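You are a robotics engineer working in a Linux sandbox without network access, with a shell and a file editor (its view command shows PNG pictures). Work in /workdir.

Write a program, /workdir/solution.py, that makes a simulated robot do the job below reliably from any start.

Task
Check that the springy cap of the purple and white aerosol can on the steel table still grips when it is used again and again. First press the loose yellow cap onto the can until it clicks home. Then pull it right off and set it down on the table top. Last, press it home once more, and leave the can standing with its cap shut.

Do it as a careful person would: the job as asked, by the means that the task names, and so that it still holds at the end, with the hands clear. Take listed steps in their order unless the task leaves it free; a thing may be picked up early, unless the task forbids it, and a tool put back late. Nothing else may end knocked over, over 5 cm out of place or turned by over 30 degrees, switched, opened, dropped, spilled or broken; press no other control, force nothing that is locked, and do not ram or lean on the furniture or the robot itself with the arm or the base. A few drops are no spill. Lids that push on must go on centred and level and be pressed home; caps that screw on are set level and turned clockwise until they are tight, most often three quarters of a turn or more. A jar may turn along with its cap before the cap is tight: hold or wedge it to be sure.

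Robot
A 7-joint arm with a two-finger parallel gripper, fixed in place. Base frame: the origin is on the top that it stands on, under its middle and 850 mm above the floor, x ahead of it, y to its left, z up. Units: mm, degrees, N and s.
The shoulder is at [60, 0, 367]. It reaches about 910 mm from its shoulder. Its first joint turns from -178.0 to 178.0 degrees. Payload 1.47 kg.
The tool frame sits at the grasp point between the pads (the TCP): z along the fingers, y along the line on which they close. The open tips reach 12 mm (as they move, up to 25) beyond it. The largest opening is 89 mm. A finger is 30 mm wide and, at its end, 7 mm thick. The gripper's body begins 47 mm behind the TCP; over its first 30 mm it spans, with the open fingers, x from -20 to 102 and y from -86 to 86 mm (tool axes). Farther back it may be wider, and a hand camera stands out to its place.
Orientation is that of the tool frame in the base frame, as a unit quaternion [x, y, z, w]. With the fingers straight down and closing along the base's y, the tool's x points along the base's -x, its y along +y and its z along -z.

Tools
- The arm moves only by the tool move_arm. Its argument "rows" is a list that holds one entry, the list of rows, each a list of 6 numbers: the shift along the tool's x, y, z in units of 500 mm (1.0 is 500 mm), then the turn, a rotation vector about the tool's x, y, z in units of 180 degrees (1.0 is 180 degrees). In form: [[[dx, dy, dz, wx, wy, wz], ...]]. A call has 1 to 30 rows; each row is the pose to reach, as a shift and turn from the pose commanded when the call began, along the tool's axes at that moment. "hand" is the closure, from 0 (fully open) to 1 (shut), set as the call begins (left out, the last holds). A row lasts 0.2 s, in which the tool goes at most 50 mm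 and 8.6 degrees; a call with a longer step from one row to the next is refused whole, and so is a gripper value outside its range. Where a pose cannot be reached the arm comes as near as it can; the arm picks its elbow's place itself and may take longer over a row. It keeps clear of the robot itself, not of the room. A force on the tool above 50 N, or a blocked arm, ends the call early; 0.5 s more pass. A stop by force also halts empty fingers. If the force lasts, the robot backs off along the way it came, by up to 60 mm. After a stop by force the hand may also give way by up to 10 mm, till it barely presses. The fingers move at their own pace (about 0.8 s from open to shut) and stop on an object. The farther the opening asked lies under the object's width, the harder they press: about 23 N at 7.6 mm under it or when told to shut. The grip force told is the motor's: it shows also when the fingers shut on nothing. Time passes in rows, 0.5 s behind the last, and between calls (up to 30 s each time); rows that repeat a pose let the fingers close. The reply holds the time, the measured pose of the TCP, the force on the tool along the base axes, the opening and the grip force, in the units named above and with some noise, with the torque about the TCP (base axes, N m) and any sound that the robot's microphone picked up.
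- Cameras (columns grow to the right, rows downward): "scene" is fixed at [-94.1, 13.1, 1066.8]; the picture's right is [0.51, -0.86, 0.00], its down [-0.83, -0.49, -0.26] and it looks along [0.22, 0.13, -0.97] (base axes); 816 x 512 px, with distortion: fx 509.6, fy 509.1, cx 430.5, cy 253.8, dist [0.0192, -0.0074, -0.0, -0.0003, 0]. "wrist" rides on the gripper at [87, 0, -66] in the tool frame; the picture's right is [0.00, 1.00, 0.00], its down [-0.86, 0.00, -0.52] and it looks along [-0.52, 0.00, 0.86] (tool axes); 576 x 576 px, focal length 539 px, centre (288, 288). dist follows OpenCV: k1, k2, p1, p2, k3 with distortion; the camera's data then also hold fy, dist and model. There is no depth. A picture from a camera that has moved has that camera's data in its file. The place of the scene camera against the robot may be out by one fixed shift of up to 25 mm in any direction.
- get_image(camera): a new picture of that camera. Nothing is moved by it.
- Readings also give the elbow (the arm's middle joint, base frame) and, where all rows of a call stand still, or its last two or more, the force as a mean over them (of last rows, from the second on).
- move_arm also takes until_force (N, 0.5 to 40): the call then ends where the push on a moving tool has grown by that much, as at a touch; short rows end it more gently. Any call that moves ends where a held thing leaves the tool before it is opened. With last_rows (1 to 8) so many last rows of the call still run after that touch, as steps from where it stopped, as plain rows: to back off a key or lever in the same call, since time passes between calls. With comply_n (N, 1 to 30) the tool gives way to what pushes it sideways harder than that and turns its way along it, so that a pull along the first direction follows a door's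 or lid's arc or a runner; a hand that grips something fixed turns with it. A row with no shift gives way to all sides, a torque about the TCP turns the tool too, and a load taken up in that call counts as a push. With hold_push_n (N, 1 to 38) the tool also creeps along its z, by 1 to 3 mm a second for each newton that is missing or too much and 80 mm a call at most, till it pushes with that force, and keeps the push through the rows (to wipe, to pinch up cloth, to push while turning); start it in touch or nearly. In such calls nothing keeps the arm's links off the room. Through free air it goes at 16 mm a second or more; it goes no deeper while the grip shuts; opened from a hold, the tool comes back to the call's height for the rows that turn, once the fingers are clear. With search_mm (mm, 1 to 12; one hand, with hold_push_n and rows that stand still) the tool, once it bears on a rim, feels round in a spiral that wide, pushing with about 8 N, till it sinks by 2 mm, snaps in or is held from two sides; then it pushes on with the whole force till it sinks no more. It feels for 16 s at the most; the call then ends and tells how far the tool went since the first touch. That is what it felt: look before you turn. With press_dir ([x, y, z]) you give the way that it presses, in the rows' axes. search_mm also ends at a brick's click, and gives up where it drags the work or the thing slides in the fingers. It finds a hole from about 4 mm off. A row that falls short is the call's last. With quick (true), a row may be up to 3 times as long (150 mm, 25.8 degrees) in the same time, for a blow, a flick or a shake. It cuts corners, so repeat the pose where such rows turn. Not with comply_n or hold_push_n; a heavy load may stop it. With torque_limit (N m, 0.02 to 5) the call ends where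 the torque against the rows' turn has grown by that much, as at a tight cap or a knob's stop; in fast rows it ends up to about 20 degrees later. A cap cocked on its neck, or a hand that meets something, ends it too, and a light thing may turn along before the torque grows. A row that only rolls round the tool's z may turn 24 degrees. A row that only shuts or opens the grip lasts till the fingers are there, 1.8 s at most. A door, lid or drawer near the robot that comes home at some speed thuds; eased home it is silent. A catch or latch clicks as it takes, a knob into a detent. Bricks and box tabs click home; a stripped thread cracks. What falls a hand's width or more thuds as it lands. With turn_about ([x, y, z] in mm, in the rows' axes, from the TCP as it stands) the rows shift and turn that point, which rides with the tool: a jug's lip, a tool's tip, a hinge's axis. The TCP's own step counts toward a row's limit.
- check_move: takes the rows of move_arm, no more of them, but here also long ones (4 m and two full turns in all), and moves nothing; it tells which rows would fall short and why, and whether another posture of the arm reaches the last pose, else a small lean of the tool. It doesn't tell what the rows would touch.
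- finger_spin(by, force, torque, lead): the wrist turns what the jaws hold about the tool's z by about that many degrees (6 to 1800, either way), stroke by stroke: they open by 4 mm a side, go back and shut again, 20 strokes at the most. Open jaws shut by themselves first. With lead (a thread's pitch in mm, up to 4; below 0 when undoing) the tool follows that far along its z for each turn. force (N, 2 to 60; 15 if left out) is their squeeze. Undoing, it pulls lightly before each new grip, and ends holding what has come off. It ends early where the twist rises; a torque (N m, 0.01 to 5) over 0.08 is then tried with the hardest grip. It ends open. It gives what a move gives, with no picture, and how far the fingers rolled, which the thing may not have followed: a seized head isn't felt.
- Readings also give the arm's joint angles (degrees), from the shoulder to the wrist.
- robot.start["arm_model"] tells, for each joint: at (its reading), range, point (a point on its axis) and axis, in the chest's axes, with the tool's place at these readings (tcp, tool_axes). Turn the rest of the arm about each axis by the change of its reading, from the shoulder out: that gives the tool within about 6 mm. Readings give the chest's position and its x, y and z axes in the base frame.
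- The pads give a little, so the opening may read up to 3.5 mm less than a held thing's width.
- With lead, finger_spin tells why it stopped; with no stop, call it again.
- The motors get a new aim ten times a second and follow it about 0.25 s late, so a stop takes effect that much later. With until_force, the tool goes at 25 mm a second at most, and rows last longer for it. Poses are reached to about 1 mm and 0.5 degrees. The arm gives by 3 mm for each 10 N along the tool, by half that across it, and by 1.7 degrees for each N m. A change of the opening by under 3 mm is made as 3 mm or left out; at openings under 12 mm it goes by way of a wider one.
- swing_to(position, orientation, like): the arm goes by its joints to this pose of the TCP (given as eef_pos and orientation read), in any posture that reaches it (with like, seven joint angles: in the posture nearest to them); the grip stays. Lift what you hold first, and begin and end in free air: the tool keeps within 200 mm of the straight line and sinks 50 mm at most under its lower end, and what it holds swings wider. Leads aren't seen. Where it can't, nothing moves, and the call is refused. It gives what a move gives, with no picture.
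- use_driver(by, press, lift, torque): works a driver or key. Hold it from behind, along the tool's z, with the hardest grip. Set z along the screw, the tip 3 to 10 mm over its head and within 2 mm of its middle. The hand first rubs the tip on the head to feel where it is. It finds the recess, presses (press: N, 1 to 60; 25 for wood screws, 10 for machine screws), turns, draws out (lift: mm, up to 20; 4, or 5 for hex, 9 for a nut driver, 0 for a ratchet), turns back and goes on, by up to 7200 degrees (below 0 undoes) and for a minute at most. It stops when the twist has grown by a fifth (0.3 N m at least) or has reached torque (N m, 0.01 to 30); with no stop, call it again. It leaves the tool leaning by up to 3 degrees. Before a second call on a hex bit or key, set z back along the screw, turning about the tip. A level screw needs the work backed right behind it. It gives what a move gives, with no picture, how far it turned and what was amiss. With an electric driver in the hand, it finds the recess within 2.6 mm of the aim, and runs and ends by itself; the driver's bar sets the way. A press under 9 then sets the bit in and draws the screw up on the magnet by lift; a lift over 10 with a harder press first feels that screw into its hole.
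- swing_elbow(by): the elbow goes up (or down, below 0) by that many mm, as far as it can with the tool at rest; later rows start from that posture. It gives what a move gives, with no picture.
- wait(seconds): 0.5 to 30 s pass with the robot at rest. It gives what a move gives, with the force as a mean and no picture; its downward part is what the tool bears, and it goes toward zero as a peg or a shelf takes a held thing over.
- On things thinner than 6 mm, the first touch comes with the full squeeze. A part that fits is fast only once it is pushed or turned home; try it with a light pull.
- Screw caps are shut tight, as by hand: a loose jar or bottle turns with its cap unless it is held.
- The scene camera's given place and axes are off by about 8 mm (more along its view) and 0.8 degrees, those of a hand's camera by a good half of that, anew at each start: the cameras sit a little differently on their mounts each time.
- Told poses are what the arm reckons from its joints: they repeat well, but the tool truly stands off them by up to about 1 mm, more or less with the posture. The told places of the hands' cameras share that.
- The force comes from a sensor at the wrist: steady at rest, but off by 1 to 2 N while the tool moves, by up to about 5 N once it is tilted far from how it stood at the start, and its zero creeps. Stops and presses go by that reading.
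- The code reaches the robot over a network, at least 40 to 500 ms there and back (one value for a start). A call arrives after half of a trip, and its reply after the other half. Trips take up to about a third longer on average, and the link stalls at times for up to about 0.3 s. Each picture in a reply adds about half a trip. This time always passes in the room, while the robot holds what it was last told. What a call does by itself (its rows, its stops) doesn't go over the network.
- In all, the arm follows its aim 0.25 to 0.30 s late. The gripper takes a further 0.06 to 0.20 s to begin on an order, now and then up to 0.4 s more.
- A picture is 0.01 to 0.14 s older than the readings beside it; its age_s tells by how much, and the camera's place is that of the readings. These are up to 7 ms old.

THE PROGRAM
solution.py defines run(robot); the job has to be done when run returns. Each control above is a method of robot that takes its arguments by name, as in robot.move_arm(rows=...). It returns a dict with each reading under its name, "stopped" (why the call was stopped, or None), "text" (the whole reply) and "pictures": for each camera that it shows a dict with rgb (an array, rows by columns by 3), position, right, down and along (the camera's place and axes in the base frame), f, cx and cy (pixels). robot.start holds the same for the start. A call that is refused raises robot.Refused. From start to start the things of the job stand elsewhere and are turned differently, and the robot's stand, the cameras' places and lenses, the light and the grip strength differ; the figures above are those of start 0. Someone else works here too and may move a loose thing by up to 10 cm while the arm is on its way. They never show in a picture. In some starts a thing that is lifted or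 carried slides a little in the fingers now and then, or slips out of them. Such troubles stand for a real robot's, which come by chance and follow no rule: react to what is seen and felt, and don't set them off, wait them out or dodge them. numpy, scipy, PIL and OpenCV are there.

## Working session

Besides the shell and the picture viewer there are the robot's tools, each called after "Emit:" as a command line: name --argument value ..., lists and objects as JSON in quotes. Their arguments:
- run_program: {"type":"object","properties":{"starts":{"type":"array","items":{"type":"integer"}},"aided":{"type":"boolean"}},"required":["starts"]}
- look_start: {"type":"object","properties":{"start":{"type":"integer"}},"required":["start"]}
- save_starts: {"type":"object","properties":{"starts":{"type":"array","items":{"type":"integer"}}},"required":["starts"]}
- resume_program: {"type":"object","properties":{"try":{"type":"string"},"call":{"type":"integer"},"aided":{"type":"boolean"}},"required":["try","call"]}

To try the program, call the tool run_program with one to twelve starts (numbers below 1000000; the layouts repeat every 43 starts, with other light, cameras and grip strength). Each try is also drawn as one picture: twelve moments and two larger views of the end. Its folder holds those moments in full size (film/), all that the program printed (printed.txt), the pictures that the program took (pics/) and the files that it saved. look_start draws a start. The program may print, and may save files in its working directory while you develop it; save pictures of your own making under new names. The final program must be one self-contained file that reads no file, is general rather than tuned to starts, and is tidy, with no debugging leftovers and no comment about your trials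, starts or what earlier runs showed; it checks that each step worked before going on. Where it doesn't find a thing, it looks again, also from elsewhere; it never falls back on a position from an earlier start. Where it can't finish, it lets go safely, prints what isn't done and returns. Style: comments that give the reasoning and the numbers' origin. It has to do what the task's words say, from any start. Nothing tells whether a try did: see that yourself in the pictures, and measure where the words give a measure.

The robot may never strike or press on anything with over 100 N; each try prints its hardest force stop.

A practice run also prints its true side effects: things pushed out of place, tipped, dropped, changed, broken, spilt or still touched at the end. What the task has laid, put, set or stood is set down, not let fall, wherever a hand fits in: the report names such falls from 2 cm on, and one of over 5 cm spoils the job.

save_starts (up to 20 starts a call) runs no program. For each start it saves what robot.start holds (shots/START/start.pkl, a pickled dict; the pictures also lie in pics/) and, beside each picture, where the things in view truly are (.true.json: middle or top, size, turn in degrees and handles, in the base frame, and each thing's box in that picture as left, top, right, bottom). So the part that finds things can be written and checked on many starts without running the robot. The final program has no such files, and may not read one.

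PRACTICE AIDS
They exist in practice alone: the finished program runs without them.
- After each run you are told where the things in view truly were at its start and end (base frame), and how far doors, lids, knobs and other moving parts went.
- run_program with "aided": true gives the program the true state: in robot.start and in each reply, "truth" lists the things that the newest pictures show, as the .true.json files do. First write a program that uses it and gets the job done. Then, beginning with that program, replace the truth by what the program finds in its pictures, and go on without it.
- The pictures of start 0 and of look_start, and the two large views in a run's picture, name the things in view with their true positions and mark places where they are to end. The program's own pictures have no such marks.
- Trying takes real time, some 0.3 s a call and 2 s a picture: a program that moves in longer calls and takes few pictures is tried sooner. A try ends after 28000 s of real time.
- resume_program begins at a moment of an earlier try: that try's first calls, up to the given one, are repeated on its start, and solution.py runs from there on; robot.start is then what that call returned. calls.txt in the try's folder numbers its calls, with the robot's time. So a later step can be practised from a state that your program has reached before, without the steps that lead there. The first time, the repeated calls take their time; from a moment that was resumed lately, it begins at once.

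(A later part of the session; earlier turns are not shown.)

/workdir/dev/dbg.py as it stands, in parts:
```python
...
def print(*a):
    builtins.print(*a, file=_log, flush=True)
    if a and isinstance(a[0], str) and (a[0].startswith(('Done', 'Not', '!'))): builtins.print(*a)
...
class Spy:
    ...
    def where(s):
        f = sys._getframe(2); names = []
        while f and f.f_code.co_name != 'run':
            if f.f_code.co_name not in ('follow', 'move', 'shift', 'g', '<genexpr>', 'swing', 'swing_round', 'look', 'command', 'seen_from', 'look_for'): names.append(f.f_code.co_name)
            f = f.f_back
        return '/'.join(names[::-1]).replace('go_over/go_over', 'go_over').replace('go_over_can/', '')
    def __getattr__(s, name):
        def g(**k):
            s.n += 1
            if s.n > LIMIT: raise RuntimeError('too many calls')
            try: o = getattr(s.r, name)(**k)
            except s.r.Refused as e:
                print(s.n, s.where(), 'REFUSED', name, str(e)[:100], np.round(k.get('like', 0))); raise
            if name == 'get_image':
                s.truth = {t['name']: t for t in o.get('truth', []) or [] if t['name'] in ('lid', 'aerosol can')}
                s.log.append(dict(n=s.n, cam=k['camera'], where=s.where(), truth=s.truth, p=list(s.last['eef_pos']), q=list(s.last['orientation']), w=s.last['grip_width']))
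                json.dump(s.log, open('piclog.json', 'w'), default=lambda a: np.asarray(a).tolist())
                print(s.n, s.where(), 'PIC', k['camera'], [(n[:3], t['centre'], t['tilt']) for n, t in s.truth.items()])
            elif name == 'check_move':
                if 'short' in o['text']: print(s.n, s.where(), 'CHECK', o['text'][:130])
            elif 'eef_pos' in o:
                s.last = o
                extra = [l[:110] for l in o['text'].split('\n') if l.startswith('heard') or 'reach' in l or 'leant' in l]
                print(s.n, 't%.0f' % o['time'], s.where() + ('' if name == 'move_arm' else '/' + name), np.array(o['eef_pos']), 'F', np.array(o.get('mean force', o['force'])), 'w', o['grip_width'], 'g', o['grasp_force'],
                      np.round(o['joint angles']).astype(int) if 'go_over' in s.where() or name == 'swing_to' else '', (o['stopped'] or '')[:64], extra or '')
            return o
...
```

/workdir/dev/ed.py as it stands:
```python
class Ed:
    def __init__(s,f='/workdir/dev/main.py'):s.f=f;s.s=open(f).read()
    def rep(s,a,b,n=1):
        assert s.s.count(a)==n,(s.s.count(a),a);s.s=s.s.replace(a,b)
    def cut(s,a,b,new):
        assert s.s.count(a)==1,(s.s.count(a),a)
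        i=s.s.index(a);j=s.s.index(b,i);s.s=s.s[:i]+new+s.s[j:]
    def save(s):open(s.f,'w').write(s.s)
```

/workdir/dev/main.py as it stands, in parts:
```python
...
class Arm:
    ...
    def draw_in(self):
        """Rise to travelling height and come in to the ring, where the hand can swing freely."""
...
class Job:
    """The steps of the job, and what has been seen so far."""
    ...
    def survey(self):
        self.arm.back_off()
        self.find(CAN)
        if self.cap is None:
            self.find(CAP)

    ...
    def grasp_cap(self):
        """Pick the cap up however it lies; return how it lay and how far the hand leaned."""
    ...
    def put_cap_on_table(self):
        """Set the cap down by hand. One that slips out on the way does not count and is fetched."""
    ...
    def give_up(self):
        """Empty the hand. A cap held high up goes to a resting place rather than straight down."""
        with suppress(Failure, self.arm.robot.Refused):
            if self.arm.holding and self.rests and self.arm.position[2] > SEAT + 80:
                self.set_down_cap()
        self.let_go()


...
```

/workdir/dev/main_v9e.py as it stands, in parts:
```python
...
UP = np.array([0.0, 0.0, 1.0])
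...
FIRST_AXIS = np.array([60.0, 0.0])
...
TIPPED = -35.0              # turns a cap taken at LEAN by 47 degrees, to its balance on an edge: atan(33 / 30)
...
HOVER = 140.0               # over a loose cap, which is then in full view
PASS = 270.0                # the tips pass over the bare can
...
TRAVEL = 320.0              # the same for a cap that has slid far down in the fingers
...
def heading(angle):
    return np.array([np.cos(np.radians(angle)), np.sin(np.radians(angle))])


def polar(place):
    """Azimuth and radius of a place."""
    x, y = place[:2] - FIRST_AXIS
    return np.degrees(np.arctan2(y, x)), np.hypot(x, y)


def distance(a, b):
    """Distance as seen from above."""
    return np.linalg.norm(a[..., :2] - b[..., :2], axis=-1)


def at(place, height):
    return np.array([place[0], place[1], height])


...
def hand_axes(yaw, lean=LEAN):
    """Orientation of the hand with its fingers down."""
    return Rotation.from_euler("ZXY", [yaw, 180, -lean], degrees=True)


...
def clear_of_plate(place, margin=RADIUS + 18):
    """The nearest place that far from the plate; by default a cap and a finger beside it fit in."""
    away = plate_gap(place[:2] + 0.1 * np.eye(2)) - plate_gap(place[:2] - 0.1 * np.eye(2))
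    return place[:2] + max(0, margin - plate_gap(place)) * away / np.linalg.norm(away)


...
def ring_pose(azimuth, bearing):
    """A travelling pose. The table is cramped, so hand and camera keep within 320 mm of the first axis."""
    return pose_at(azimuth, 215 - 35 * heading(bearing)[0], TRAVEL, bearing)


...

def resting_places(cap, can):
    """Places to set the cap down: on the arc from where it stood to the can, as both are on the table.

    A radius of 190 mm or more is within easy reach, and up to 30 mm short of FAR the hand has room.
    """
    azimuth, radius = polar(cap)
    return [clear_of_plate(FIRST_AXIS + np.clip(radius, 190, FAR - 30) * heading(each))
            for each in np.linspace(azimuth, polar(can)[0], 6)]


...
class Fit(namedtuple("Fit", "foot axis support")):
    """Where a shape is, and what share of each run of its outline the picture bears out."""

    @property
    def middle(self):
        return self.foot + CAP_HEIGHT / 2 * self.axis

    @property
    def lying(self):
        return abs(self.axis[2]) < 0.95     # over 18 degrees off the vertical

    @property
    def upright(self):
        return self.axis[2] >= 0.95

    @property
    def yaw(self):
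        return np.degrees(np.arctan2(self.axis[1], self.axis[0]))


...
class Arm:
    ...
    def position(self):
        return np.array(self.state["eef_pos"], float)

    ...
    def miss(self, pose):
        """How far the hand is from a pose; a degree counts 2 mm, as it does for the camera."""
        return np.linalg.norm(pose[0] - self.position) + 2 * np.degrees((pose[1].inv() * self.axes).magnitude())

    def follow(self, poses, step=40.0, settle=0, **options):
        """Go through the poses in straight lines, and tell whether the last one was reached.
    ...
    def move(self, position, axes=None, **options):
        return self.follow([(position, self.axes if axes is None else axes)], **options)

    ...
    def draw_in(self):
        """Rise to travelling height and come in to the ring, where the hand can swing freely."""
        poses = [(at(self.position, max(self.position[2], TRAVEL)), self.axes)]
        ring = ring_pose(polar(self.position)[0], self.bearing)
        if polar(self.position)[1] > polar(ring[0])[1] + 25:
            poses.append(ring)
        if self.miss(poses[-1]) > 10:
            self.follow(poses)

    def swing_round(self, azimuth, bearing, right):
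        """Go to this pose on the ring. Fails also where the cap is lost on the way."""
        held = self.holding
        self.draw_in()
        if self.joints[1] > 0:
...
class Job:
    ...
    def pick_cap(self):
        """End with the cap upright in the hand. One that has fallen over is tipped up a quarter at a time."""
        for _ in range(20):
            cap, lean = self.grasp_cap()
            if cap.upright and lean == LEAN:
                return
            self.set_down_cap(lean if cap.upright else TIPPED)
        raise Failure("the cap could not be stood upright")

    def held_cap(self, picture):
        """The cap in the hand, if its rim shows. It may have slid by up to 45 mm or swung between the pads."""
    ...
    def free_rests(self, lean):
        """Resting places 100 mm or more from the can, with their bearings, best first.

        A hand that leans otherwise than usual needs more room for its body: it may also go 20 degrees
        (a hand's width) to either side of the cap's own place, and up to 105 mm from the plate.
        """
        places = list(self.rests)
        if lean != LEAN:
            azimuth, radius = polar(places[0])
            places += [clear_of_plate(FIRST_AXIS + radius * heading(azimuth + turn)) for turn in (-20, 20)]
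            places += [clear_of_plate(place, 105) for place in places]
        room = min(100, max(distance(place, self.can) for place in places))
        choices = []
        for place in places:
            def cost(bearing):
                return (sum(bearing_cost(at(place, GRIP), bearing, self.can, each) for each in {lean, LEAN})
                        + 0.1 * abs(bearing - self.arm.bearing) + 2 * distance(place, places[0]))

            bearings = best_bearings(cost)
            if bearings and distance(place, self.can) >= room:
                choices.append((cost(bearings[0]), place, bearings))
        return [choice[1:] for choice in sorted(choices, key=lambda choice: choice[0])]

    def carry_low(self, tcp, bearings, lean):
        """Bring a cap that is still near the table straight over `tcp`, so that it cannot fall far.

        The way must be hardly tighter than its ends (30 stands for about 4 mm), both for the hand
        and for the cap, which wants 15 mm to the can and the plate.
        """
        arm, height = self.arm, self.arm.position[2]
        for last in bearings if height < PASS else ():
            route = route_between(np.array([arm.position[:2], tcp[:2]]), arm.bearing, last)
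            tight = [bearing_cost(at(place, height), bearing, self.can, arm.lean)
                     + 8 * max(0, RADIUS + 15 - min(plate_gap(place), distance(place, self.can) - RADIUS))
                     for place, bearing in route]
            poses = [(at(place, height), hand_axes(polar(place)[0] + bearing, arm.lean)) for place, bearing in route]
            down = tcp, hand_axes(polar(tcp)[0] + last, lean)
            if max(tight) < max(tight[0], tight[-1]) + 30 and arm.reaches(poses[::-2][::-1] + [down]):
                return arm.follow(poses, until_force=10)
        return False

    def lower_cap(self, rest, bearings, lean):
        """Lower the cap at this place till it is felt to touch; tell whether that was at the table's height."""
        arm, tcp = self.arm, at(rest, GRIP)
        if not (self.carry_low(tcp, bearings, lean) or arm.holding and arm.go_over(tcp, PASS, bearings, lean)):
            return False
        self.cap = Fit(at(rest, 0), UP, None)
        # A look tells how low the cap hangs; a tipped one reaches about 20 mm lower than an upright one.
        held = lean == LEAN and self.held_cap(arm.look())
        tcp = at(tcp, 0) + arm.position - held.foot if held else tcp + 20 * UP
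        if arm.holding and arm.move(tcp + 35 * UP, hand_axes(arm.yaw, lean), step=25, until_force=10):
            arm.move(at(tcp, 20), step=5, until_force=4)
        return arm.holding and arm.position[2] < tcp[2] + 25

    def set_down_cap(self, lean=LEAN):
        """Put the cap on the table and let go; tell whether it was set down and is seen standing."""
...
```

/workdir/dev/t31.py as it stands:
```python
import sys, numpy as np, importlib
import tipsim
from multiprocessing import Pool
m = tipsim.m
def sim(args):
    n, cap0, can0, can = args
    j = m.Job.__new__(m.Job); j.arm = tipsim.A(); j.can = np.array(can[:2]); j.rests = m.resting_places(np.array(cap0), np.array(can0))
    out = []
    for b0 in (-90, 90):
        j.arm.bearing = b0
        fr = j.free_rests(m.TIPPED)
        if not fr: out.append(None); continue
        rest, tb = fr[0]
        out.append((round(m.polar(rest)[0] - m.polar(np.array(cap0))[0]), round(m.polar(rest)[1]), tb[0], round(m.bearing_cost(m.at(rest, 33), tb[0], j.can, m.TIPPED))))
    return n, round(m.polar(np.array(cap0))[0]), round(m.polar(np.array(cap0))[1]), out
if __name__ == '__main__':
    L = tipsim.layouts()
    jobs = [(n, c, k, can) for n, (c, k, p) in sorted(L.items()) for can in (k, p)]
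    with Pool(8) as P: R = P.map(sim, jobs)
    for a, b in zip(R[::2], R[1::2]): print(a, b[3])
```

```bash
cd /workdir/dev; python3 - <<'E'
from ed import Ed
e=Ed()
e.rep('''def resting_places(cap, can):''','''def tipping_cost(place, bearing):
    """How far tipping asks too much of the last joint; the elbow has to swing out to make up for it.

    By the arm's model that joint just reaches its limit at a radius of 240 mm with a bearing of 92
    degrees, and at 280 mm with 60 degrees.
    """
    return 4 * max(0, 360 - polar(place)[1] - 1.3 * abs(bearing))


def resting_places(cap, can):''')
e.rep('''    @property
    def cap_shut(self):''','''    @property
    def sprawls(self):
        """Whether the elbow, as a rule 550 to 660 mm up, has swung out and down to where walls may be."""
        return self.state["elbow"][2] < 500

    @property
    def cap_shut(self):''')
e.rep('''        """Rise to travelling height and come in to the ring, where the hand can swing freely."""
        poses = [(at(self.position, max(self.position[2], TRAVEL)), self.axes)]
        ring = ring_pose(polar(self.position)[0], self.bearing)
        if polar(self.position)[1] > polar(ring[0])[1] + 25:
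            poses.append(ring)
        if self.miss(poses[-1]) > 10:
            self.follow(poses)
''','''        """Rise to travelling height and come in to the ring, where the hand can swing freely."""
        for _ in range(3):
            azimuth, radius = polar(self.position)
            poses = [(at(self.position, max(self.position[2], TRAVEL)), self.axes)]
            ring = ring_pose(azimuth, self.bearing)
            if radius > polar(ring[0])[1] + 25:
                poses.append(ring)
            if self.miss(poses[-1]) < 10 or self.follow(poses) or self.position[2] > HOVER or radius > 260:
                return
            # The arm is folded too tightly for the wrist to get past the shoulder's height: give it room.
            self.move(self.position + at(30 * heading(azimuth), 0), step=15, until_force=8)
''')
e.rep('''            self.set_down_cap(lean if cap.upright else TIPPED)
        raise''','''            self.set_down_cap(lean if cap.upright else TIPPED)
            # Leaning twists the upper arm; a swing undoes that before it adds up from round to round.
            arm.swing_round(polar(arm.position)[0], arm.bearing, arm.faces_right)
        raise''')
e.rep('''is tipped up a quarter at a time."""
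''','''is tipped up a quarter at a time."""
        arm = self.arm
''')
e.rep('''        A hand that leans otherwise than usual needs more room for its body: it may also go 20 degrees
        (a hand's width) to either side of the cap's own place, and up to 105 mm from the plate.
''','''        A hand that leans otherwise than usual needs more room: it may also go 20 degrees (a hand's
        width) to either side of the cap's own place, out to a radius of 240 mm, and 105 mm from the plate.
''')
e.rep('''            places += [clear_of_plate(place, 105) for place in places]
''','''            places += [clear_of_plate(FIRST_AXIS + max(radius, 240) * heading(azimuth), 105)
                       for azimuth, radius in map(polar, places)]
''')
e.rep('''                        + 0.1 * abs(bearing - self.arm.bearing) + 2 * distance(place, places[0]))
''','''                        + tipping_cost(place, bearing) * (lean == TIPPED)
                        + 0.1 * abs(bearing - self.arm.bearing) + 2 * distance(place, places[0]))
''')
e.rep('''        for last in bearings if height < PASS else ():''','''        for last in bearings if height < PASS and not arm.sprawls else ():''')
e.rep('''        if arm.holding and arm.move(tcp + 35 * UP, hand_axes(arm.yaw, lean), step=25, until_force=10):
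            arm.move(at(tcp, 20), step=5, until_force=4)
''','''        entry = arm.position, arm.axes
        if arm.holding and arm.move(tcp + 35 * UP, hand_axes(arm.yaw, lean), step=25, until_force=10):
            if lean == TIPPED and arm.sprawls:
                arm.move(*entry, step=25)
                return False
            arm.move(at(tcp, 20), step=5, until_force=4)
''')
e.save()
d=open('dbg.py').read()
d=d.replace("if 'go_over' in s.where() or name == 'swing_to' else ''","if 'go_over' in s.where() or name == 'swing_to' or 'pick_cap' in s.where() or 'tiptest' in s.where() else '', 'E', np.round([*polar(np.array(o['elbow'])), o['elbow'][2]]).astype(int)")
open('dbg.py','w').write(d)
E
python3 t31.py main
```

```text
(0, 91, 269, [(0, 317, -50, 183), (0, 317, -50, 183)]) [(0, 317, -50, 183), (0, 317, -50, 183)]
(1, -31, 245, [(0, 245, -90, 34), (0, 245, -90, 34)]) [(0, 245, 110, 81), (0, 245, 110, 81)]
(2, 84, 306, [(0, 319, -50, 201), (0, 319, 100, 163)]) [(0, 319, -50, 201), (0, 319, 100, 163)]
(3, 76, 277, [(-10, 328, -55, 86), (2, 324, 50, 140)]) [(-10, 328, -55, 86), (-10, 328, -55, 86)]
(4, -31, 245, [(0, 245, -90, 34), (0, 245, -90, 34)]) [(20, 245, -90, 34), (0, 245, 125, 109)]
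(5, 24, 242, [(0, 242, -90, 31), (0, 242, -90, 31)]) [(0, 242, -90, 31), (0, 242, 95, 44)]
(6, 91, 269, [(0, 317, -90, 151), (0, 317, 50, 188)]) [(0, 317, -90, 151), (0, 317, -50, 183)]
(7, 84, 306, [(0, 319, -85, 143), (0, 319, -85, 143)]) [(0, 319, -85, 143), (0, 319, 95, 163)]
(8, -82, 283, [(20, 283, -70, 53), (20, 283, -60, 45)]) [(0, 283, -80, 62), (0, 283, -80, 62)]
(9, 76, 277, [(-13, 326, -60, 87), (2, 324, 50, 140)]) [(-13, 326, -60, 87), (-13, 326, -55, 84)]
(10, -82, 283, [(-20, 283, 80, 59), (-20, 283, 80, 59)]) [(-20, 283, 60, 45), (-20, 283, 70, 53)]
(11, 76, 277, [(19, 318, -45, 160), (19, 318, -45, 160)]) [(2, 324, -80, 144), (-2, 329, -45, 162)]
(12, 30, 197, [(0, 240, -90, 30), (0, 240, -90, 30)]) [(0, 240, -90, 30), (0, 240, 90, 30)]
(13, 0, 220, [(0, 240, -90, 30), (0, 240, 90, 30)]) [(0, 240, -90, 30), (0, 240, 95, 43)]
(14, 0, 220, [(0, 240, -90, 30), (0, 240, -90, 30)]) [(0, 240, -90, 30), (0, 240, -90, 30)]
(15, -69, 247, [(20, 249, -85, 27), (20, 249, -85, 27)]) [(0, 250, 110, 112), (0, 250, 110, 112)]
(16, 13, 226, [(0, 240, -90, 30), (0, 240, -90, 30)]) [(0, 240, -90, 30), (0, 240, -90, 30)]
(17, 76, 277, [(-9, 329, -55, 88), (2, 324, 50, 140)]) [(-9, 329, -55, 88), (-9, 329, -55, 88)]
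(18, 0, 220, [(0, 240, -90, 30), (0, 240, 90, 30)]) [(0, 240, -90, 30), (0, 240, -90, 30)]
(19, 76, 277, [(2, 324, -35, 189), (2, 324, -35, 189)]) [(-5, 330, -50, 137), (-5, 330, -50, 137)]
(20, 76, 277, [(-11, 328, -60, 89), (2, 324, 50, 140)]) [(-11, 328, -60, 89), (-11, 328, -55, 86)]
(21, -55, 241, [(20, 241, -90, 31), (20, 241, -90, 31)]) [(20, 241, 110, 78), (20, 241, 110, 78)]
(22, 30, 197, [(0, 240, -90, 30), (0, 240, -90, 30)]) [(0, 240, -90, 30), (0, 240, 90, 30)]
(23, -55, 241, [(0, 254, -90, 41), (0, 254, -85, 49)]) [(0, 254, -90, 41), (0, 254, -90, 41)]
(24, -55, 241, [(20, 241, -90, 31), (20, 241, -90, 31)]) [(0, 254, -85, 49), (0, 254, 105, 103)]
(25, 24, 242, [(0, 242, -90, 31), (0, 242, -90, 31)]) [(0, 242, -90, 31), (0, 242, 95, 44)]
(26, 66, 255, [(-6, 320, 50, 171), (-6, 320, 50, 171)]) [(19, 318, -45, 201), (19, 318, -45, 201)]
(27, 66, 255, [(-22, 271, 70, 40), (-22, 271, 70, 40)]) [(-6, 320, -65, 86), (-6, 320, -55, 78)]
(28, 84, 306, [(0, 319, 45, 162), (0, 319, 45, 162)]) [(0, 319, -45, 204), (0, 319, -45, 204)]
(29, 0, 220, [(0, 240, -90, 30), (0, 240, -90, 30)]) [(0, 240, -90, 30), (0, 240, -90, 30)]
(30, 30, 197, [(0, 240, -90, 30), (0, 240, 90, 35)]) [(0, 240, -90, 30), (0, 240, 90, 30)]
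(31, 84, 306, [(0, 319, 45, 162), (0, 319, 45, 162)]) [(0, 319, -85, 143), (0, 319, 95, 163)]
(32, -31, 245, [(0, 245, -75, 18), (0, 245, 120, 101)]) [(0, 245, 110, 81), (0, 245, 110, 81)]
(33, 76, 277, [(-10, 329, -55, 87), (2, 324, 50, 140)]) [(2, 324, -70, 183), (2, 324, -70, 183)]
(34, -31, 245, [(20, 245, -90, 34), (0, 245, 125, 112)]) [(0, 245, 115, 91), (0, 245, 115, 91)]
(35, -21, 261, [(0, 261, -80, 37), (0, 261, -80, 37)]) [(0, 261, -80, 37), (0, 261, -80, 37)]
(36, 0, 220, [(0, 240, -90, 30), (0, 240, -90, 30)]) [(0, 240, -90, 30), (0, 240, 95, 43)]
(37, 13, 226, [(20, 240, -75, 13), (20, 240, -75, 13)]) [(0, 240, -90, 30), (0, 240, -90, 30)]
(38, -55, 241, [(0, 254, -85, 49), (0, 254, -85, 49)]) [(0, 254, -90, 41), (0, 254, -90, 41)]
(40, 30, 197, [(0, 240, -90, 30), (0, 240, -90, 30)]) [(-29, 240, 90, 30), (-29, 240, 90, 30)]
(41, -72, 294, [(0, 294, -60, 56), (0, 294, -60, 56)]) [(0, 294, -70, 64), (0, 294, -60, 56)]
(42, -28, 196, [(20, 240, -90, 30), (20, 240, -90, 30)]) [(20, 240, -90, 30), (20, 240, -90, 30)]
```

```bash
cd /workdir/dev; cat > probe_tip2.py <<'E'


def tiptest(job):
    arm = job.arm
    job.survey()
    for k in range(2):
        for _ in range(k + 1):
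            cap, lean = job.grasp_cap()
            job.set_down_cap(TIPPED)
            arm.swing_round(polar(arm.position)[0], arm.bearing, arm.faces_right)
            print('! laid', np.round(job.cap.axis, 1), np.round(polar(job.cap.middle)))
        job.put_cap_on_table()
        print('! stands', np.round(job.cap.axis, 1), np.round(polar(job.cap.middle)))


def run(robot):
    job = Job(Spy(robot))
    try:
        tiptest(job)
    except Failure as f:
        print('! FAIL', f)
        job.give_up()
    job.arm.draw_in()
E
cat main.py dbg.py probe_tip2.py > ../solution.py
```

```text
(no output)
```

Emit:
run_program --starts '[12,42,40,13,37,1,21,15,8,0,3,26]' --aided true

```text
start 12: the program ran to its end; ended at 299 s after 122 calls; force stops 0; side effects: none; picture: runs/108_start12/film.png
truly, at the start (base frame, mm): aerosol can middle [366.0, -81.0, 115.0], turned 130.0 degrees; white hand towel middle [398.0, 108.0, 272.0], its own corners [[397.0, 198.0, 73.0], [406.0, 13.0, 75.0], [408.0, 10.0, 107.0], [407.0, 198.0, 107.0]], 5% lying open; lever of the door to the golf den middle [296.0, -405.0, 92.0], turned to -0.0 degrees (shut 0.0, open 40.0); nail brush middle [350.0, 50.0, 15.0], turned -90.0 degrees
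truly, at the end (base frame, mm): aerosol can middle [366.0, -81.0, 115.0], turned 130.0 degrees; steel side table top [120.0, 47.0, 0.0], turned -90.0 degrees; white hand towel middle [397.0, 108.0, 272.0], its own corners [[396.0, 200.0, 73.0], [404.0, 15.0, 74.0], [406.0, 11.0, 106.0], [406.0, 200.0, 107.0]], 5% lying open; lid middle [229.0, 100.0, 30.0], turned -135.0 degrees
truly, parts that move: lever of the door to the golf den turns from 0 (shut) to 40 (open) degrees: -0 at the start, -0 to -0 on the way, -0 at the end
! laid [-0.5  0.9 -0. ] [ 38. 243.]
! stands [0. 0. 1.] [ 30. 199.]
! laid [-0.5  0.9 -0. ] [ 37. 238.]
! laid [ 0. -0.  1.] [ 39. 243.]
! stands [0. 0. 1.] [ 30. 199.]

start 42: the program ran to its end; ended at 250 s after 118 calls; force stops 0; side effects: none; picture: runs/108_start42/film.png
truly, at the start (base frame, mm): aerosol can middle [143.0, -194.0, 115.0], turned 4.0 degrees; lever of the door to the golf den middle [-78.0, -496.0, 92.0], turned to -0.0 degrees (shut 0.0, open 40.0); white hand towel middle [358.0, -204.0, 272.0], its own corners [[421.0, -139.0, 73.0], [298.0, -277.0, 74.0], [298.0, -281.0, 106.0], [429.0, -146.0, 108.0]], 5% lying open
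truly, at the end (base frame, mm): aerosol can middle [143.0, -194.0, 115.0], turned 4.0 degrees; steel side table top [118.0, -52.0, 0.0], turned -135.0 degrees; white hand towel middle [358.0, -204.0, 272.0], its own corners [[421.0, -139.0, 73.0], [298.0, -277.0, 74.0], [298.0, -281.0, 106.0], [429.0, -146.0, 108.0]], 5% lying open; lid middle [232.0, -91.0, 30.0], turned -135.0 degrees
truly, parts that move: lever of the door to the golf den turns from 0 (shut) to 40 (open) degrees: -0 at the start, -0 to -0 on the way, -0 at the end
! laid [ 0.1  1.  -0. ] [ -0. 240.]
! stands [-0. -0.  1.] [-28. 191.]
! laid [ 0.2  1.  -0. ] [ -0. 251.]
! laid [ 0. -0.  1.] [  3. 248.]
! stands [-0. -0.  1.] [-28. 193.]

start 40: the program ran to its end; ended at 276 s after 133 calls; force stops 0; side effects: none; picture: runs/108_start40/film.png
truly, at the start (base frame, mm): aerosol can middle [344.0, -89.0, 115.0], turned -112.0 degrees; white hand towel middle [398.0, 107.0, 272.0], its own corners [[397.0, 198.0, 73.0], [406.0, 13.0, 75.0], [408.0, 10.0, 107.0], [407.0, 198.0, 107.0]], 5% lying open; lid middle [230.0, 100.0, 30.0], turned -90.0 degrees
truly, at the end (base frame, mm): steel side table top [120.0, 47.0, 0.0], turned -90.0 degrees; white hand towel middle [397.0, 108.0, 272.0], its own corners [[395.0, 200.0, 73.0], [405.0, 15.0, 74.0], [407.0, 11.0, 106.0], [405.0, 199.0, 108.0]], 5% lying open; lid middle [230.0, 100.0, 30.0], turned -143.0 degrees; nail brush middle [350.0, 50.0, 15.0], turned -90.0 degrees
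! laid [-0.5  0.9 -0. ] [ 39. 237.]
! stands [-0.  0.  1.] [ 31. 200.]
! laid [0. 0. 1.] [ 30. 241.]
! laid [-0.5  0.9 -0. ] [ 38. 234.]
! stands [-0.  0.  1.] [ 31. 199.]

start 13: the program ran to its end; ended at 196 s after 105 calls; force stops 0; side effects: none; picture: runs/108_start13/film.png
truly, at the start (base frame, mm): aerosol can middle [108.0, -194.0, 115.0], turned -58.0 degrees; steel side table top [170.0, -53.0, 0.0], turned -90.0 degrees; white hand towel middle [448.0, 7.0, 272.0], its own corners [[447.0, 98.0, 73.0], [455.0, -87.0, 75.0], [457.0, -90.0, 107.0], [457.0, 98.0, 107.0]], 5% lying open; lever of the door to the golf den middle [345.0, -505.0, 92.0], turned to -0.0 degrees (shut 0.0, open 40.0)
truly, at the end (base frame, mm): aerosol can middle [108.0, -194.0, 115.0], turned -58.0 degrees; steel side table top [170.0, -53.0, 0.0], turned -90.0 degrees; white hand towel middle [448.0, 7.0, 272.0], its own corners [[447.0, 98.0, 73.0], [455.0, -87.0, 75.0], [457.0, -90.0, 107.0], [457.0, 98.0, 107.0]], 5% lying open; lid middle [288.0, 10.0, 30.0], turned -47.0 degrees; nail brush middle [400.0, -50.0, 15.0], turned -90.0 degrees
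truly, parts that move: lever of the door to the golf den turns from 0 (shut) to 40 (open) degrees: -0 at the start, -0 to -0 on the way, -0 at the end; cold lever of the sink tap turns from 0 (shut) to 80 (open) degrees: 0 at the start, 0 to 0 on the way, 0 at the end
! laid [ 0. -0.  1.] [  1. 242.]
! stands [-0.  0.  1.] [  0. 226.]
! laid [ 0.1 -1.   0. ] [-10. 234.]
! laid [0. 0. 1.] [ 11. 241.]
! stands [0. 0. 1.] [  1. 229.]

start 37: the program ran to its end; ended at 364 s after 168 calls; force stops 0; side effects: none; picture: runs/108_start37/film.png
truly, at the start (base frame, mm): aerosol can middle [234.0, -48.0, 115.0], turned -63.0 degrees; steel side table top [170.0, -3.0, 0.0], turned -90.0 degrees; white hand towel middle [448.0, 57.0, 272.0], its own corners [[447.0, 148.0, 73.0], [456.0, -37.0, 75.0], [458.0, -40.0, 107.0], [457.0, 148.0, 107.0]], 5% lying open; nail brush middle [400.0, 0.0, 15.0], turned -90.0 degrees; lid middle [280.0, 50.0, 30.0], turned -90.0 degrees; lever of the door to the golf den middle [345.0, -455.0, 92.0], turned to -0.0 degrees (shut 0.0, open 40.0)
truly, at the end (base frame, mm): aerosol can middle [234.0, -48.0, 115.0], turned -63.0 degrees; steel side table top [170.0, -3.0, 0.0], turned -90.0 degrees; white hand towel middle [448.0, 57.0, 272.0], its own corners [[447.0, 148.0, 73.0], [456.0, -37.0, 75.0], [458.0, -40.0, 107.0], [457.0, 148.0, 107.0]], 5% lying open; lid middle [276.0, 50.0, 30.0], turned 146.0 degrees; nail brush middle [400.0, 0.0, 15.0], turned -90.0 degrees
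truly, parts that move: lever of the door to the golf den turns from 0 (shut) to 40 (open) degrees: -0 at the start, -0 to -0 on the way, -0 at the end
! laid [-0.8  0.6 -0. ] [ 44. 251.]
! stands [ 0. -0.  1.] [ 13. 219.]
! laid [-0.7  0.7 -0. ] [ 41. 252.]
! laid [-0. -0.  1.] [ 43. 236.]
! stands [ 0. -0.  1.] [ 14. 216.]

start 1: the program ran to its end; ended at 219 s after 118 calls; force stops 0; side effects: none; picture: runs/108_start1/film.png
truly, at the start (base frame, mm): aerosol can middle [36.0, -226.0, 115.0], turned 9.0 degrees; steel side table top [153.0, -87.0, 0.0], turned -135.0 degrees; white hand towel middle [393.0, -241.0, 272.0], its own corners [[456.0, -176.0, 73.0], [331.0, -313.0, 75.0], [331.0, -317.0, 107.0], [464.0, -183.0, 107.0]], 5% lying open; paper roll of the paper towel holder middle [393.0, -201.0, 826.0], turned to 0.0 degrees (shut 0.0, open 360.0); lid middle [269.0, -127.0, 30.0], turned -135.0 degrees
truly, at the end (base frame, mm): aerosol can middle [36.0, -226.0, 115.0], turned 9.0 degrees; steel side table top [153.0, -87.0, 0.0], turned -135.0 degrees; white hand towel middle [393.0, -241.0, 272.0], its own corners [[456.0, -176.0, 73.0], [331.0, -313.0, 75.0], [331.0, -317.0, 107.0], [464.0, -183.0, 107.0]], 5% lying open; lid middle [268.0, -128.0, 30.0], turned 21.0 degrees; nail brush middle [318.0, -247.0, 15.0], turned -135.0 degrees
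truly, parts that move: paper roll of the paper towel holder turns from 0 (shut) to 360 (open) degrees: 0 at the start, 0 to 0 on the way, 0 at the end; cold lever of the sink tap turns from 0 (shut) to 80 (open) degrees: 0 at the start, 0 to 0 on the way, 0 at the end
! laid [-0. -0.  1.] [-31. 244.]
! stands [-0. -0.  1.] [-29. 243.]
! laid [0.5 0.9 0. ] [-21. 235.]
! laid [0. 0. 1.] [-16. 244.]
! stands [ 0. -0.  1.] [-30. 243.]

start 21: the program ran to its end; ended at 293 s after 137 calls; force stops 0; side effects: none; picture: runs/108_start21/film.png
truly, at the start (base frame, mm): aerosol can middle [66.0, -222.0, 115.0], turned -57.0 degrees; steel side table top [83.0, -158.0, 0.0], turned -135.0 degrees; lever of the door to the golf den middle [-113.0, -602.0, 92.0], turned to -0.0 degrees (shut 0.0, open 40.0)
truly, at the end (base frame, mm): aerosol can middle [66.0, -222.0, 115.0], turned -57.0 degrees; steel side table top [83.0, -158.0, 0.0], turned -135.0 degrees; white hand towel middle [322.0, -311.0, 272.0], its own corners [[385.0, -246.0, 73.0], [261.0, -384.0, 75.0], [261.0, -387.0, 106.0], [393.0, -253.0, 107.0]], 5% lying open; lid middle [197.0, -202.0, 30.0], turned 7.0 degrees; nail brush middle [247.0, -318.0, 15.0], turned -135.0 degrees
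truly, parts that move: lever of the door to the golf den turns from 0 (shut) to 40 (open) degrees: -0 at the start, -0 to -0 on the way, -0 at the end; paper roll of the paper towel holder turns from 0 (shut) to 360 (open) degrees: 0 at the start, 0 to 0 on the way, 0 at the end
! laid [0.6 0.8 0. ] [-26. 245.]
! stands [-0. -0.  1.] [-55. 243.]
! laid [ 0.6  0.8 -0. ] [-25. 245.]
! laid [ 0. -0.  1.] [-61. 284.]
! stands [-0. -0.  1.] [-55. 243.]

start 15: the program ran to its end; ended at 263 s after 121 calls; force stops 0; side effects: none; picture: runs/108_start15/film.png
truly, at the start (base frame, mm): aerosol can middle [29.0, -193.0, 115.0], turned -131.0 degrees; white hand towel middle [157.0, -398.0, 272.0], its own corners [[248.0, -397.0, 73.0], [63.0, -405.0, 75.0], [60.0, -407.0, 106.0], [248.0, -407.0, 107.0]], 5% lying open; lid middle [150.0, -230.0, 30.0], turned 180.0 degrees; nail brush middle [100.0, -350.0, 15.0], turned 180.0 degrees
truly, at the end (base frame, mm): aerosol can middle [29.0, -193.0, 115.0], turned -131.0 degrees; steel side table top [97.0, -120.0, 0.0], turned 180.0 degrees; white hand towel middle [157.0, -398.0, 272.0], its own corners [[248.0, -397.0, 73.0], [63.0, -405.0, 75.0], [60.0, -407.0, 106.0], [248.0, -407.0, 107.0]], 5% lying open; lid middle [149.0, -228.0, 30.0], turned 172.0 degrees; nail brush middle [100.0, -350.0, 15.0], turned 180.0 degrees
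truly, parts that move: lever of the door to the golf den turns from 0 (shut) to 40 (open) degrees: -0 at the start, -0 to -0 on the way, -0 at the end; cold lever of the sink tap turns from 0 (shut) to 80 (open) degrees: 0 at the start, 0 to 0 on the way, 0 at the end
! laid [ 0.7  0.7 -0. ] [-42. 242.]
! stands [-0. -0.  1.] [-69. 244.]
! laid [ 0.7  0.7 -0. ] [-40. 248.]
! laid [-0. -0.  1.] [-41. 248.]
! stands [ 0. -0.  1.] [-68. 243.]

start 8: the program ran to its end; ended at 275 s after 118 calls; force stops 0; side effects: none; picture: runs/108_start8/film.png
truly, at the start (base frame, mm): aerosol can middle [42.0, -170.0, 115.0], turned -64.0 degrees; white hand towel middle [108.0, -448.0, 272.0], its own corners [[198.0, -447.0, 73.0], [13.0, -456.0, 75.0], [10.0, -458.0, 107.0], [198.0, -457.0, 107.0]], 5% lying open; lid middle [100.0, -280.0, 30.0], turned -180.0 degrees; nail brush middle [50.0, -400.0, 15.0], turned -180.0 degrees
truly, at the end (base frame, mm): aerosol can middle [42.0, -170.0, 115.0], turned -64.0 degrees; white hand towel middle [108.0, -448.0, 272.0], its own corners [[198.0, -447.0, 73.0], [13.0, -456.0, 75.0], [10.0, -458.0, 107.0], [198.0, -457.0, 107.0]], 5% lying open; lid middle [99.0, -280.0, 30.0], turned -139.0 degrees; nail brush middle [50.0, -400.0, 15.0], turned -180.0 degrees
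! laid [ 0.9  0.3 -0. ] [-76. 279.]
! stands [-0.  0.  1.] [-81. 286.]
! laid [0.9 0.3 0. ] [-73. 290.]
! laid [ 0. -0.  1.] [-75. 281.]
! stands [-0.  0.  1.] [-81. 286.]

start 0: the program ran to its end; ended at 472 s after 270 calls; force stops 1, the hardest at 50 N; side effects: pressed on den door with the arm or base; picture: runs/108_start0/film.png
truly, at the start (base frame, mm): aerosol can middle [201.0, 187.0, 115.0], turned -8.0 degrees; white hand towel middle [170.0, 393.0, 272.0], its own corners [[105.0, 456.0, 73.0], [242.0, 331.0, 75.0], [246.0, 331.0, 107.0], [112.0, 464.0, 107.0]], 5% lying open; lever of the door to the golf den middle [460.0, -42.0, 92.0], turned to -0.0 degrees (shut 0.0, open 40.0)
truly, at the end (base frame, mm): aerosol can middle [201.0, 187.0, 115.0], turned -8.0 degrees; lid middle [81.0, 342.0, 30.0], turned 141.0 degrees; nail brush middle [177.0, 318.0, 15.0], turned -45.0 degrees; white hand towel middle [176.0, 387.0, 272.0], its own corners [[116.0, 422.0, 46.0], [270.0, 322.0, 66.0], [267.0, 353.0, 131.0], [110.0, 458.0, 130.0]], 5% lying open
truly, parts that move: lever of the door to the golf den turns from 0 (shut) to 40 (open) degrees: -0 at the start, -0 to -0 on the way, -0 at the end
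! laid [ 0. -0.  1.] [ 94. 301.]
! stands [-0. -0.  1.] [ 83. 266.]
! laid [ 0.8  0.6 -0. ] [ 93. 304.]
! laid [-0. -0. -1.] [ 96. 294.]
! FAIL the cap could not be picked up

start 3: the program ran to its end; ended at 326 s after 161 calls; force stops 0; side effects: none; picture: runs/108_start3/film.png
truly, at the start (base frame, mm): aerosol can middle [402.0, 220.0, 115.0], turned -66.0 degrees; white hand towel middle [240.0, 393.0, 272.0], its own corners [[176.0, 456.0, 73.0], [313.0, 332.0, 75.0], [317.0, 331.0, 107.0], [183.0, 464.0, 107.0]], 5% lying open; lid middle [127.0, 269.0, 30.0], turned -45.0 degrees; nail brush middle [247.0, 318.0, 15.0], turned -45.0 degrees
truly, at the end (base frame, mm): aerosol can middle [402.0, 220.0, 115.0], turned -66.0 degrees; white hand towel middle [239.0, 394.0, 272.0], its own corners [[172.0, 458.0, 73.0], [310.0, 333.0, 74.0], [315.0, 332.0, 107.0], [180.0, 464.0, 108.0]], 5% lying open; lid middle [126.0, 265.0, 30.0], turned -97.0 degrees; nail brush middle [258.0, 322.0, 15.0], turned -60.0 degrees
truly, parts that move: lever of the door to the golf den turns from 0 (shut) to 40 (open) degrees: -0 at the start, -0 to -0 on the way, -0 at the end
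! laid [0. 0. 1.] [ 78. 296.]
! stands [0. 0. 1.] [ 79. 270.]
! laid [ 0.6 -0.8  0. ] [ 77. 313.]
! laid [-0. -0. -1.] [ 75. 315.]
! stands [0. 0. 1.] [ 78. 269.]

start 26: the program ran to its end; ended at 371 s after 193 calls; force stops 0; side effects: none; picture: runs/108_start26/film.png
truly, at the start (base frame, mm): aerosol can middle [348.0, 204.0, 115.0], turned -36.0 degrees; white hand towel middle [276.0, 357.0, 272.0], its own corners [[211.0, 421.0, 73.0], [348.0, 296.0, 75.0], [352.0, 295.0, 107.0], [218.0, 428.0, 107.0]], 5% lying open; lid middle [163.0, 233.0, 30.0], turned -45.0 degrees; nail brush middle [283.0, 283.0, 15.0], turned -45.0 degrees
truly, at the end (base frame, mm): aerosol can middle [348.0, 204.0, 115.0], turned -36.0 degrees; steel side table top [122.0, 118.0, 0.0], turned -45.0 degrees; white hand towel middle [275.0, 358.0, 272.0], its own corners [[210.0, 420.0, 73.0], [348.0, 296.0, 74.0], [351.0, 297.0, 106.0], [216.0, 428.0, 108.0]], 5% lying open; lid middle [174.0, 245.0, 30.0], turned -123.0 degrees; nail brush middle [295.0, 281.0, 15.0], turned -52.0 degrees
truly, parts that move: lever of the door to the golf den turns from 0 (shut) to 40 (open) degrees: -0 at the start, -0 to -0 on the way, -0 at the end
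! laid [-1.  -0.2 -0. ] [ 67. 290.]
! stands [0. 0. 1.] [ 67. 270.]
! laid [-1.  -0.2  0. ] [ 69. 307.]
! laid [-0.  0. -1.] [ 70. 313.]
! stands [ 0. -0.  1.] [ 66. 272.]
```

```bash
cd /workdir; cp dev/main_v8.py solution.py; python3 dev/brief.py 108 | cut -c1-1000 | sed 's/tiptest\///g;s/put_cap_on_table\///g'; for d in runs/108_*; do echo $d; grep "set_down_cap/grip " $d/log.txt | sed 's/.*grip //; s/F \[[^]]*\]//; s/w .* g [0-9.]* //' | cut -c1-100; done
```

```text
108_start0 t 472 pics 27 1:F 16:LEANT@set_down_cap/lower_cap ! laid [ 0. -0.  1.] [ 94. 301.] 25:LEANT@pick_cap/grasp_cap/go_over 27:LEANT@pick_cap/grasp_cap/go_over 37:LEANT@set_down_cap/lower_cap 39:LEANT@set_down_cap/lower_cap/go_over 39:STOP@set_down_cap/lower_cap/go_over 40:LEANT@set_down_cap/lower_cap/go_over/draw_in 40:STOP@set_down_cap/lower_cap/go_over/draw_in 46:LEANT@set_down_cap/lower_cap ! stands [-0. -0.  1.] [ 83. 266.] 56:LEANT@grasp_cap/take_cap 56:STOP@grasp_cap/take_cap 57:F 58:LEANT@grasp_cap/find/draw_in 76:SHORT@set_down_cap 78:SHORT@set_down_cap 80:F ! laid [ 0.8  0.6 -0. ] [ 93. 304.] 96:LEANT@grasp_cap/take_cap 101:SHORT@set_down_cap 103:SHORT@set_down_cap 105:F ! laid [-0. -0. -1.] [ 96. 294.]
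108_start1 t 219 pics 20 1:F ^ ^ 9:F 12:F 15:F 29:LOST@set_down_cap/lower_cap ! laid [-0. -0.  1.] [-31. 244.] ! stands [-0. -0.  1.] [-29. 243.] ! laid [0.5 0.9 0. ] [-21. 235.] ! laid [0. 0. 1.] [-16. 244.] ! stands [ 0. -0.  1.] [-30. 243.]
108_start12 t 299 pics 18 1:F ^ 5:REF ^ 10:F ! laid [-0.5  0.9 -0. ] [ 38. 243.] 47:TIP ! stands [0. 0. 1.] [ 30. 199.] ! laid [-0.5  0.9 -0. ] [ 37. 238.] ! laid [ 0. -0.  1.] [ 39. 243.] ! stands [0. 0. 1.] [ 30. 199.]
108_start13 t 196 pics 16 1:F ^ ^ 9:F ! laid [ 0. -0.  1.] [  1. 242.] ! stands [-0.  0.  1.] [  0. 226.] ! laid [ 0.1 -1.   0. ] [-10. 234.] ! laid [0. 0. 1.] [ 11. 241.] ! stands [0. 0. 1.] [  1. 229.]
108_start15 t 263 pics 18 1:F 5:F 21:STOP@set_down_cap ! laid [ 0.7  0.7 -0. ] [-42. 242.] 42:TIP ! stands [-0. -0.  1.] [-69. 244.] 77:STOP@set_down_cap ! laid [ 0.7  0.7 -0. ] [-40. 248.] ! laid [-0. -0.  1.] [-41. 248.] ! stands [ 0. -0.  1.] [-68. 243.]
108_start21 t 293 pics 16 2:F 7:CHE ! laid [0.6 0.8 0. ] [-26. 245.] 42:TIP ! stands [-0. -0.  1.] [-55. 243.] ! laid [ 0.6  0.8 -0. ] [-25. 245.] ^ 116:REF 117:REF ^ ! laid [ 0. -0.  1.] [-61. 284.] ! stands [-0. -0.  1.] [-55. 243.]
108_start26 t 371 pics 26 1:F ! laid [-1.  -0.2 -0. ] [ 67. 290.] 38:TIP 57:TIP 76:TIP 77:SHORT@pick_cap/set_down_cap 79:F ! stands [0. 0. 1.] [ 67. 270.] 113:STOP@set_down_cap ! laid [-1.  -0.2  0. ] [ 69. 307.] ! laid [-0.  0. -1.] [ 70. 313.] 152:TIP 171:TIP ! stands [ 0. -0.  1.] [ 66. 272.]
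108_start3 t 326 pics 29 1:F 11:STOP@grasp_cap/take_cap 12:F 23:LOST@grasp_cap/take_cap/grip 26:LOST@set_down_cap/lower_cap/carry_low ! laid [0. 0. 1.] [ 78. 296.] ! stands [0. 0. 1.] [ 79. 270.] 56:LOST@grasp_cap/take_cap/grip 62:STOP@set_down_cap 64:SHORT@set_down_cap 66:F ! laid [ 0.6 -0.8  0. ] [ 77. 313.] 90:SHORT@set_down_cap 92:F 94:REF 95:REF 96:REF 97:F 98:REF ! laid [-0. -0. -1.] [ 75. 315.] 110:LOST@pick_cap/grasp_cap/take_cap 117:TIP 136:TIP 137:SHORT@pick_cap/set_down_cap 139:F ! stands [0. 0. 1.] [ 78. 269.]
108_start37 t 364 pics 28 1:F 5:F ^ ^ 12:F 15:F 18:F ! laid [-0.8  0.6 -0. ] [ 44. 251.] 54:TIP 72:TIP 89:STOP@pick_cap/set_down_cap 90:TIP ! stands [ 0. -0.  1.] [ 13. 219.] 125:STOP@set_down_cap ! laid [-0.7  0.7 -0. ] [ 41. 252.] ! laid [-0. -0.  1.] [ 43. 236.] ! stands [ 0. -0.  1.] [ 14. 216.]
108_start40 t 276 pics 20 1:F 4:F ! laid [-0.5  0.9 -0. ] [ 39. 237.] 41:TIP ! stands [-0.  0.  1.] [ 31. 200.] ! laid [0. 0. 1.] [ 30. 241.] ! laid [-0.5  0.9 -0. ] [ 38. 234.] 112:TIP ! stands [-0.  0.  1.] [ 31. 199.]
108_start42 t 250 pics 16 1:F ^ ^ 22:STOP@set_down_cap ! laid [ 0.1  1.  -0. ] [ -0. 240.] 43:TIP ! stands [-0. -0.  1.] [-28. 191.] 76:STOP@set_down_cap ! laid [ 0.2  1.  -0. ] [ -0. 251.] ! laid [ 0. -0.  1.] [  3. 248.] ! stands [-0. -0.  1.] [-28. 193.]
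108_start8 t 275 pics 16 1:F 19:STOP@set_down_cap ! laid [ 0.9  0.3 -0. ] [-76. 279.] 40:TIP ! stands [-0.  0.  1.] [-81. 286.] ! laid [0.9 0.3 0. ] [-73. 290.] ! laid [ 0. -0.  1.] [-75. 281.] ! stands [-0.  0.  1.] [-81. 286.]
runs/108_start0
[ 40.5 302.2  65.5]  [  4  53  69 150 -70  47  93] E [ 15 251 528]  
[ 91.5 263.6  33.3]  [ -8  74  70 150 -88  73  55] E [  2 291 431]  
[ 56.1 316.9  45. ]  [  53   29   46  156 -113   51  162] E [ 66 177 606]  
[ 54.  316.6  53.2]  [  31   43   64  159 -116   67  154] E [ 43 223 565]  
[ 54.  316.   56.5]  [  28   46   67  159 -116   70  152] E [ 40 230 556]  
[ 54.1 316.6  57.3]  [ -49  -20  154  154 -107   24  171] E [121 144 627]  
[ 54.8 317.   58.4]  [  71   19   30  156 -108   41  164] E [ 82 141 629]  
[ 54.1 316.2  58.9]  [  18   66   71  161 -122   88  143] E [ 29 278 473]  
runs/108_start1
[ 270.8 -121.6   83. ]  [-12   0 -21 170 -44  12 129] E [-33  54 660]  
[ 271.6 -119.1   32.7]  [ 104  -22 -144  169   12   -5   66] E [-65 154 622]  
[ 282.2 -103.    39.4]  [ 163  -22 -170  154  -64   40  175] E [-14 156 620]  
[296.2 -63.6  35.8]  [ -29   22   -4  154   64   38 -175] E [-30 160 618]  
[ 270.7 -122.    32.6]  [-24  18 -10 160 -83   9 -12] E [-28 142 629]  
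runs/108_start12
[256.6 139.6  37.4]  [ 52  22   2 155 -63  38 175] E [ 53 157 620]  
[256.4 139.   35.1]  [ 55  22  -1 155 -62  36 175] E [ 55 159 618]  
[231.3 100.4  33.2]  [ 37  15  -3 170  11   8  -7] E [ 36 125 637]  
[256.8 139.5  38. ]  [ 66  22 -11 156 -58  33 172] E [ 62 157 620]  
[257.  139.   35.1]  [ 56  22  -2 155 -62  36 175] E [ 55 160 618]  
[231.6 101.3  32.8]  [ 33  15  -1 170   5   7  -3] E [ 33 125 637]  
runs/108_start13
[299.6   5.5  78.5]  [ -3   1  -1 172 -36   8 -60] E [ -5  58 659]  
[281.4   2.9  32.3]  [  0  17  -5 163 -73  10  -3] E [ -2 136 632]  
[292.7 -56.8  78.6]  [ -24   13   -8  155   43   45 -168] E [-27 117 641]  
[299.4  26.9  36.6]  [ 25  22   0 155 -62  37 175] E [ 25 159 619]  
[286.4   4.9  32.5]  [  6  17   0 162  73  12   2] E [  6 136 632]  
runs/108_start15
[ 235.5 -174.9   37.8]  [-26  21   0 156 -69  36 175] E [-26 155 621]  
[ 240.5 -169.2   33.9]  [ -7  23 -16 156 -62  30 172] E [-12 164 616]  
[ 148.1 -227.6   32.7]  [  29  -49 -118  154  -79   49   53] E [-140  243  540]  
[ 234.6 -175.6   38.1]  [  64  -95 -108  156 -113  122  174] E [-106  294  324]  
[ 239.9 -169.3   34. ]  [ -8  23 -15 156 -63  31 173] E [-13 163 616]  
[ 148.5 -226.4   33.7]  [  29  -49 -117  155  -79   48   53] E [-140  241  541]  
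runs/108_start21
[ 272.9 -120.2   33.8]  [-14  23   3 154 -64  38 176] E [-13 162 617]  
[ 272.6 -120.5   35.9]  [-13  22   2 154 -63  38 175] E [-12 160 618]  
[ 200.4 -200.7   31.7]  [  70  -28 -133  158  -84   33    2] E [-98 175 607]  
[ 272.6 -120.4   37.6]  [ 163  -22 -175  154  -64   38  175] E [-15 158 619]  
[ 204.4 -227.1   34.5]  [ -61   29   -7  140   29   47 -175] E [-63 187 599]  
[ 203.  -199.8   32. ]  [-106   26   44  158  -83   30    1] E [-94 168 612]  
runs/108_start26
[184.8 287.6  35. ]  [ 104   26  -22  151 -100   25  175] E [ 97 171 610]  
[185.3 286.8  39.6]  [119  28 -38 152 -99  17 176] E [109 179 605]  
[184.5 289.2  48.9]  [104  22 -23 152 -88  26 167] E [ 97 157 620]  
[184.1 289.4  33.8]  [119  30 -36 150 -89  17 172] E [109 186 599]  
[171.1 249.5  76.9]  [ 57   9   9 158  -4  26   3] E [ 61  96 649]  
[194.  288.8  39.7]  [  97   24  -18  152 -101   26  172] E [ 91 164 615]  
[184.7 287.4  38.8]  [ 102   24  -21  152 -100   26  174] E [ 96 166 614]  
[185.2 287.   45.9]  [108  24 -28 153 -98  23 172] E [100 161 617]  
[185.2 287.3  33.2]  [ 104   26  -23  151 -101   25  176] E [ 97 173 609]  
[172.  246.4  32.2]  [ 56  19   9 158  35  12  19] E [ 60 146 627]  
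runs/108_start3
[113.3 317.7  78.7]  [ 80  13   3 151 -23  26 -26] E [ 81 117 641]  
[125.1 262.   32.6]  [ 73  19   2 156  -4  17   1] E [ 74 147 626]  
[120.9 307.9  41. ]  [ -4  49  49 165   0 -18 -96] E [  5 247 533]  
[128.4 302.1  34.3]  [  3  46  31 162 -40 -20 -65] E [ 10 245 536]  
[160.8 299.7  52. ]  [ 116   22  -31  153 -104   22  173] E [106 155 621]  
[160.7 299.7  33.3]  [  85   24    0  152 -109   33  173] E [ 84 165 615]  
[125.6 265.3  32.7]  [ 67  20   6 156 -26  17   0] E [ 69 148 625]  
runs/108_start37
[242.5 148.3  36.3]  [ 83  22 -22 160 -74  27 176] E [ 75 155 621]  
[242.5 149.2  43.2]  [ 69  18 -10 160 -75  32 175] E [ 66 143 628]  
[242.7 149.2  49. ]  [ 57  17   3 160 -76  37 175] E [ 57 135 632]  
[245.6 145.8  35.1]  [ 87  23 -27 160 -74  25 176] E [ 79 160 618]  
[279.3  50.1  32.1]  [ 30  18 -20 165 -58   6 -10] E [ 23 137 631]  
[251.1 140.8  42. ]  [ 81  20 -24 160 -76  28 175] E [ 73 148 625]  
[242.2 148.2  33.2]  [ 92  25 -30 160 -71  24 175] E [ 83 165 614]  
[275.2  53.9  32.4]  [ 33  17 -21 165 -55   6 -11] E [ 25 135 632]  
runs/108_start40
[255.  141.3  36.2]  [ 52  22   2 155 -63  37 175] E [ 52 158 619]  
[254.6 141.4  36.3]  [ 52  22   2 155 -63  37 176] E [ 53 158 619]  
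[230.5 100.4  33.1]  [ 39  15  -4 170  13   8  -9] E [ 37 124 637]  
[267.5 123.2  78.9]  [ 50   1 -15 173  17   6  77] E [ 35  56 659]  
[254.9 141.9  36.6]  [ 56  22  -1 155 -62  37 175] E [ 56 158 619]  
[254.8 140.9  35.3]  [ 57  22  -3 155 -63  35 176] E [ 56 158 619]  
[231.2 100.6  33.2]  [ 36  14  -3 170   9   9  -6] E [ 36 124 638]  
runs/108_start42
[298.6 -23.4  40.3]  [ 38  22 -23 157 -56  29 169] E [ 31 156 621]  
[301.3  -9.4  33. ]  [ 16  23   0 154 -62  36 175] E [ 16 162 617]  
[230.  -90.2  32.3]  [-10  15 -10 171  15   7 -18] E [-14 127 637]  
[299.7 -22.4  41. ]  [ 34  21 -19 157 -57  31 170] E [ 28 154 622]  
[301.2  -9.4  33.4]  [ 16  23   0 155 -63  36 175] E [ 16 162 617]  
[230.7 -90.9  33.4]  [-10  15 -10 170  13   8 -17] E [-15 124 638]  
runs/108_start8
[ 115.3 -279.6   45.9]  [-53  21  -8 153 -71  34 168] E [-56 154 622]  
[ 126.5 -275.    37. ]  [-77  25  17 150 -76  43 173] E [-72 168 612]  
[ 104.2 -281.7   32.4]  [-106   22   20  153  -67   21  -10] E [-99 157 620]  
[ 126.9 -275.3   39.1]  [-64  23   5 151 -72  38 171] E [-63 163 616]  
[ 126.5 -275.6   35.9]  [-72  24  12 150 -75  41 173] E [-68 168 613]  
[ 105.3 -280.9   32.3]  [-105   22   20  153  -67   21  -10] E [-98 158 620]  
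```

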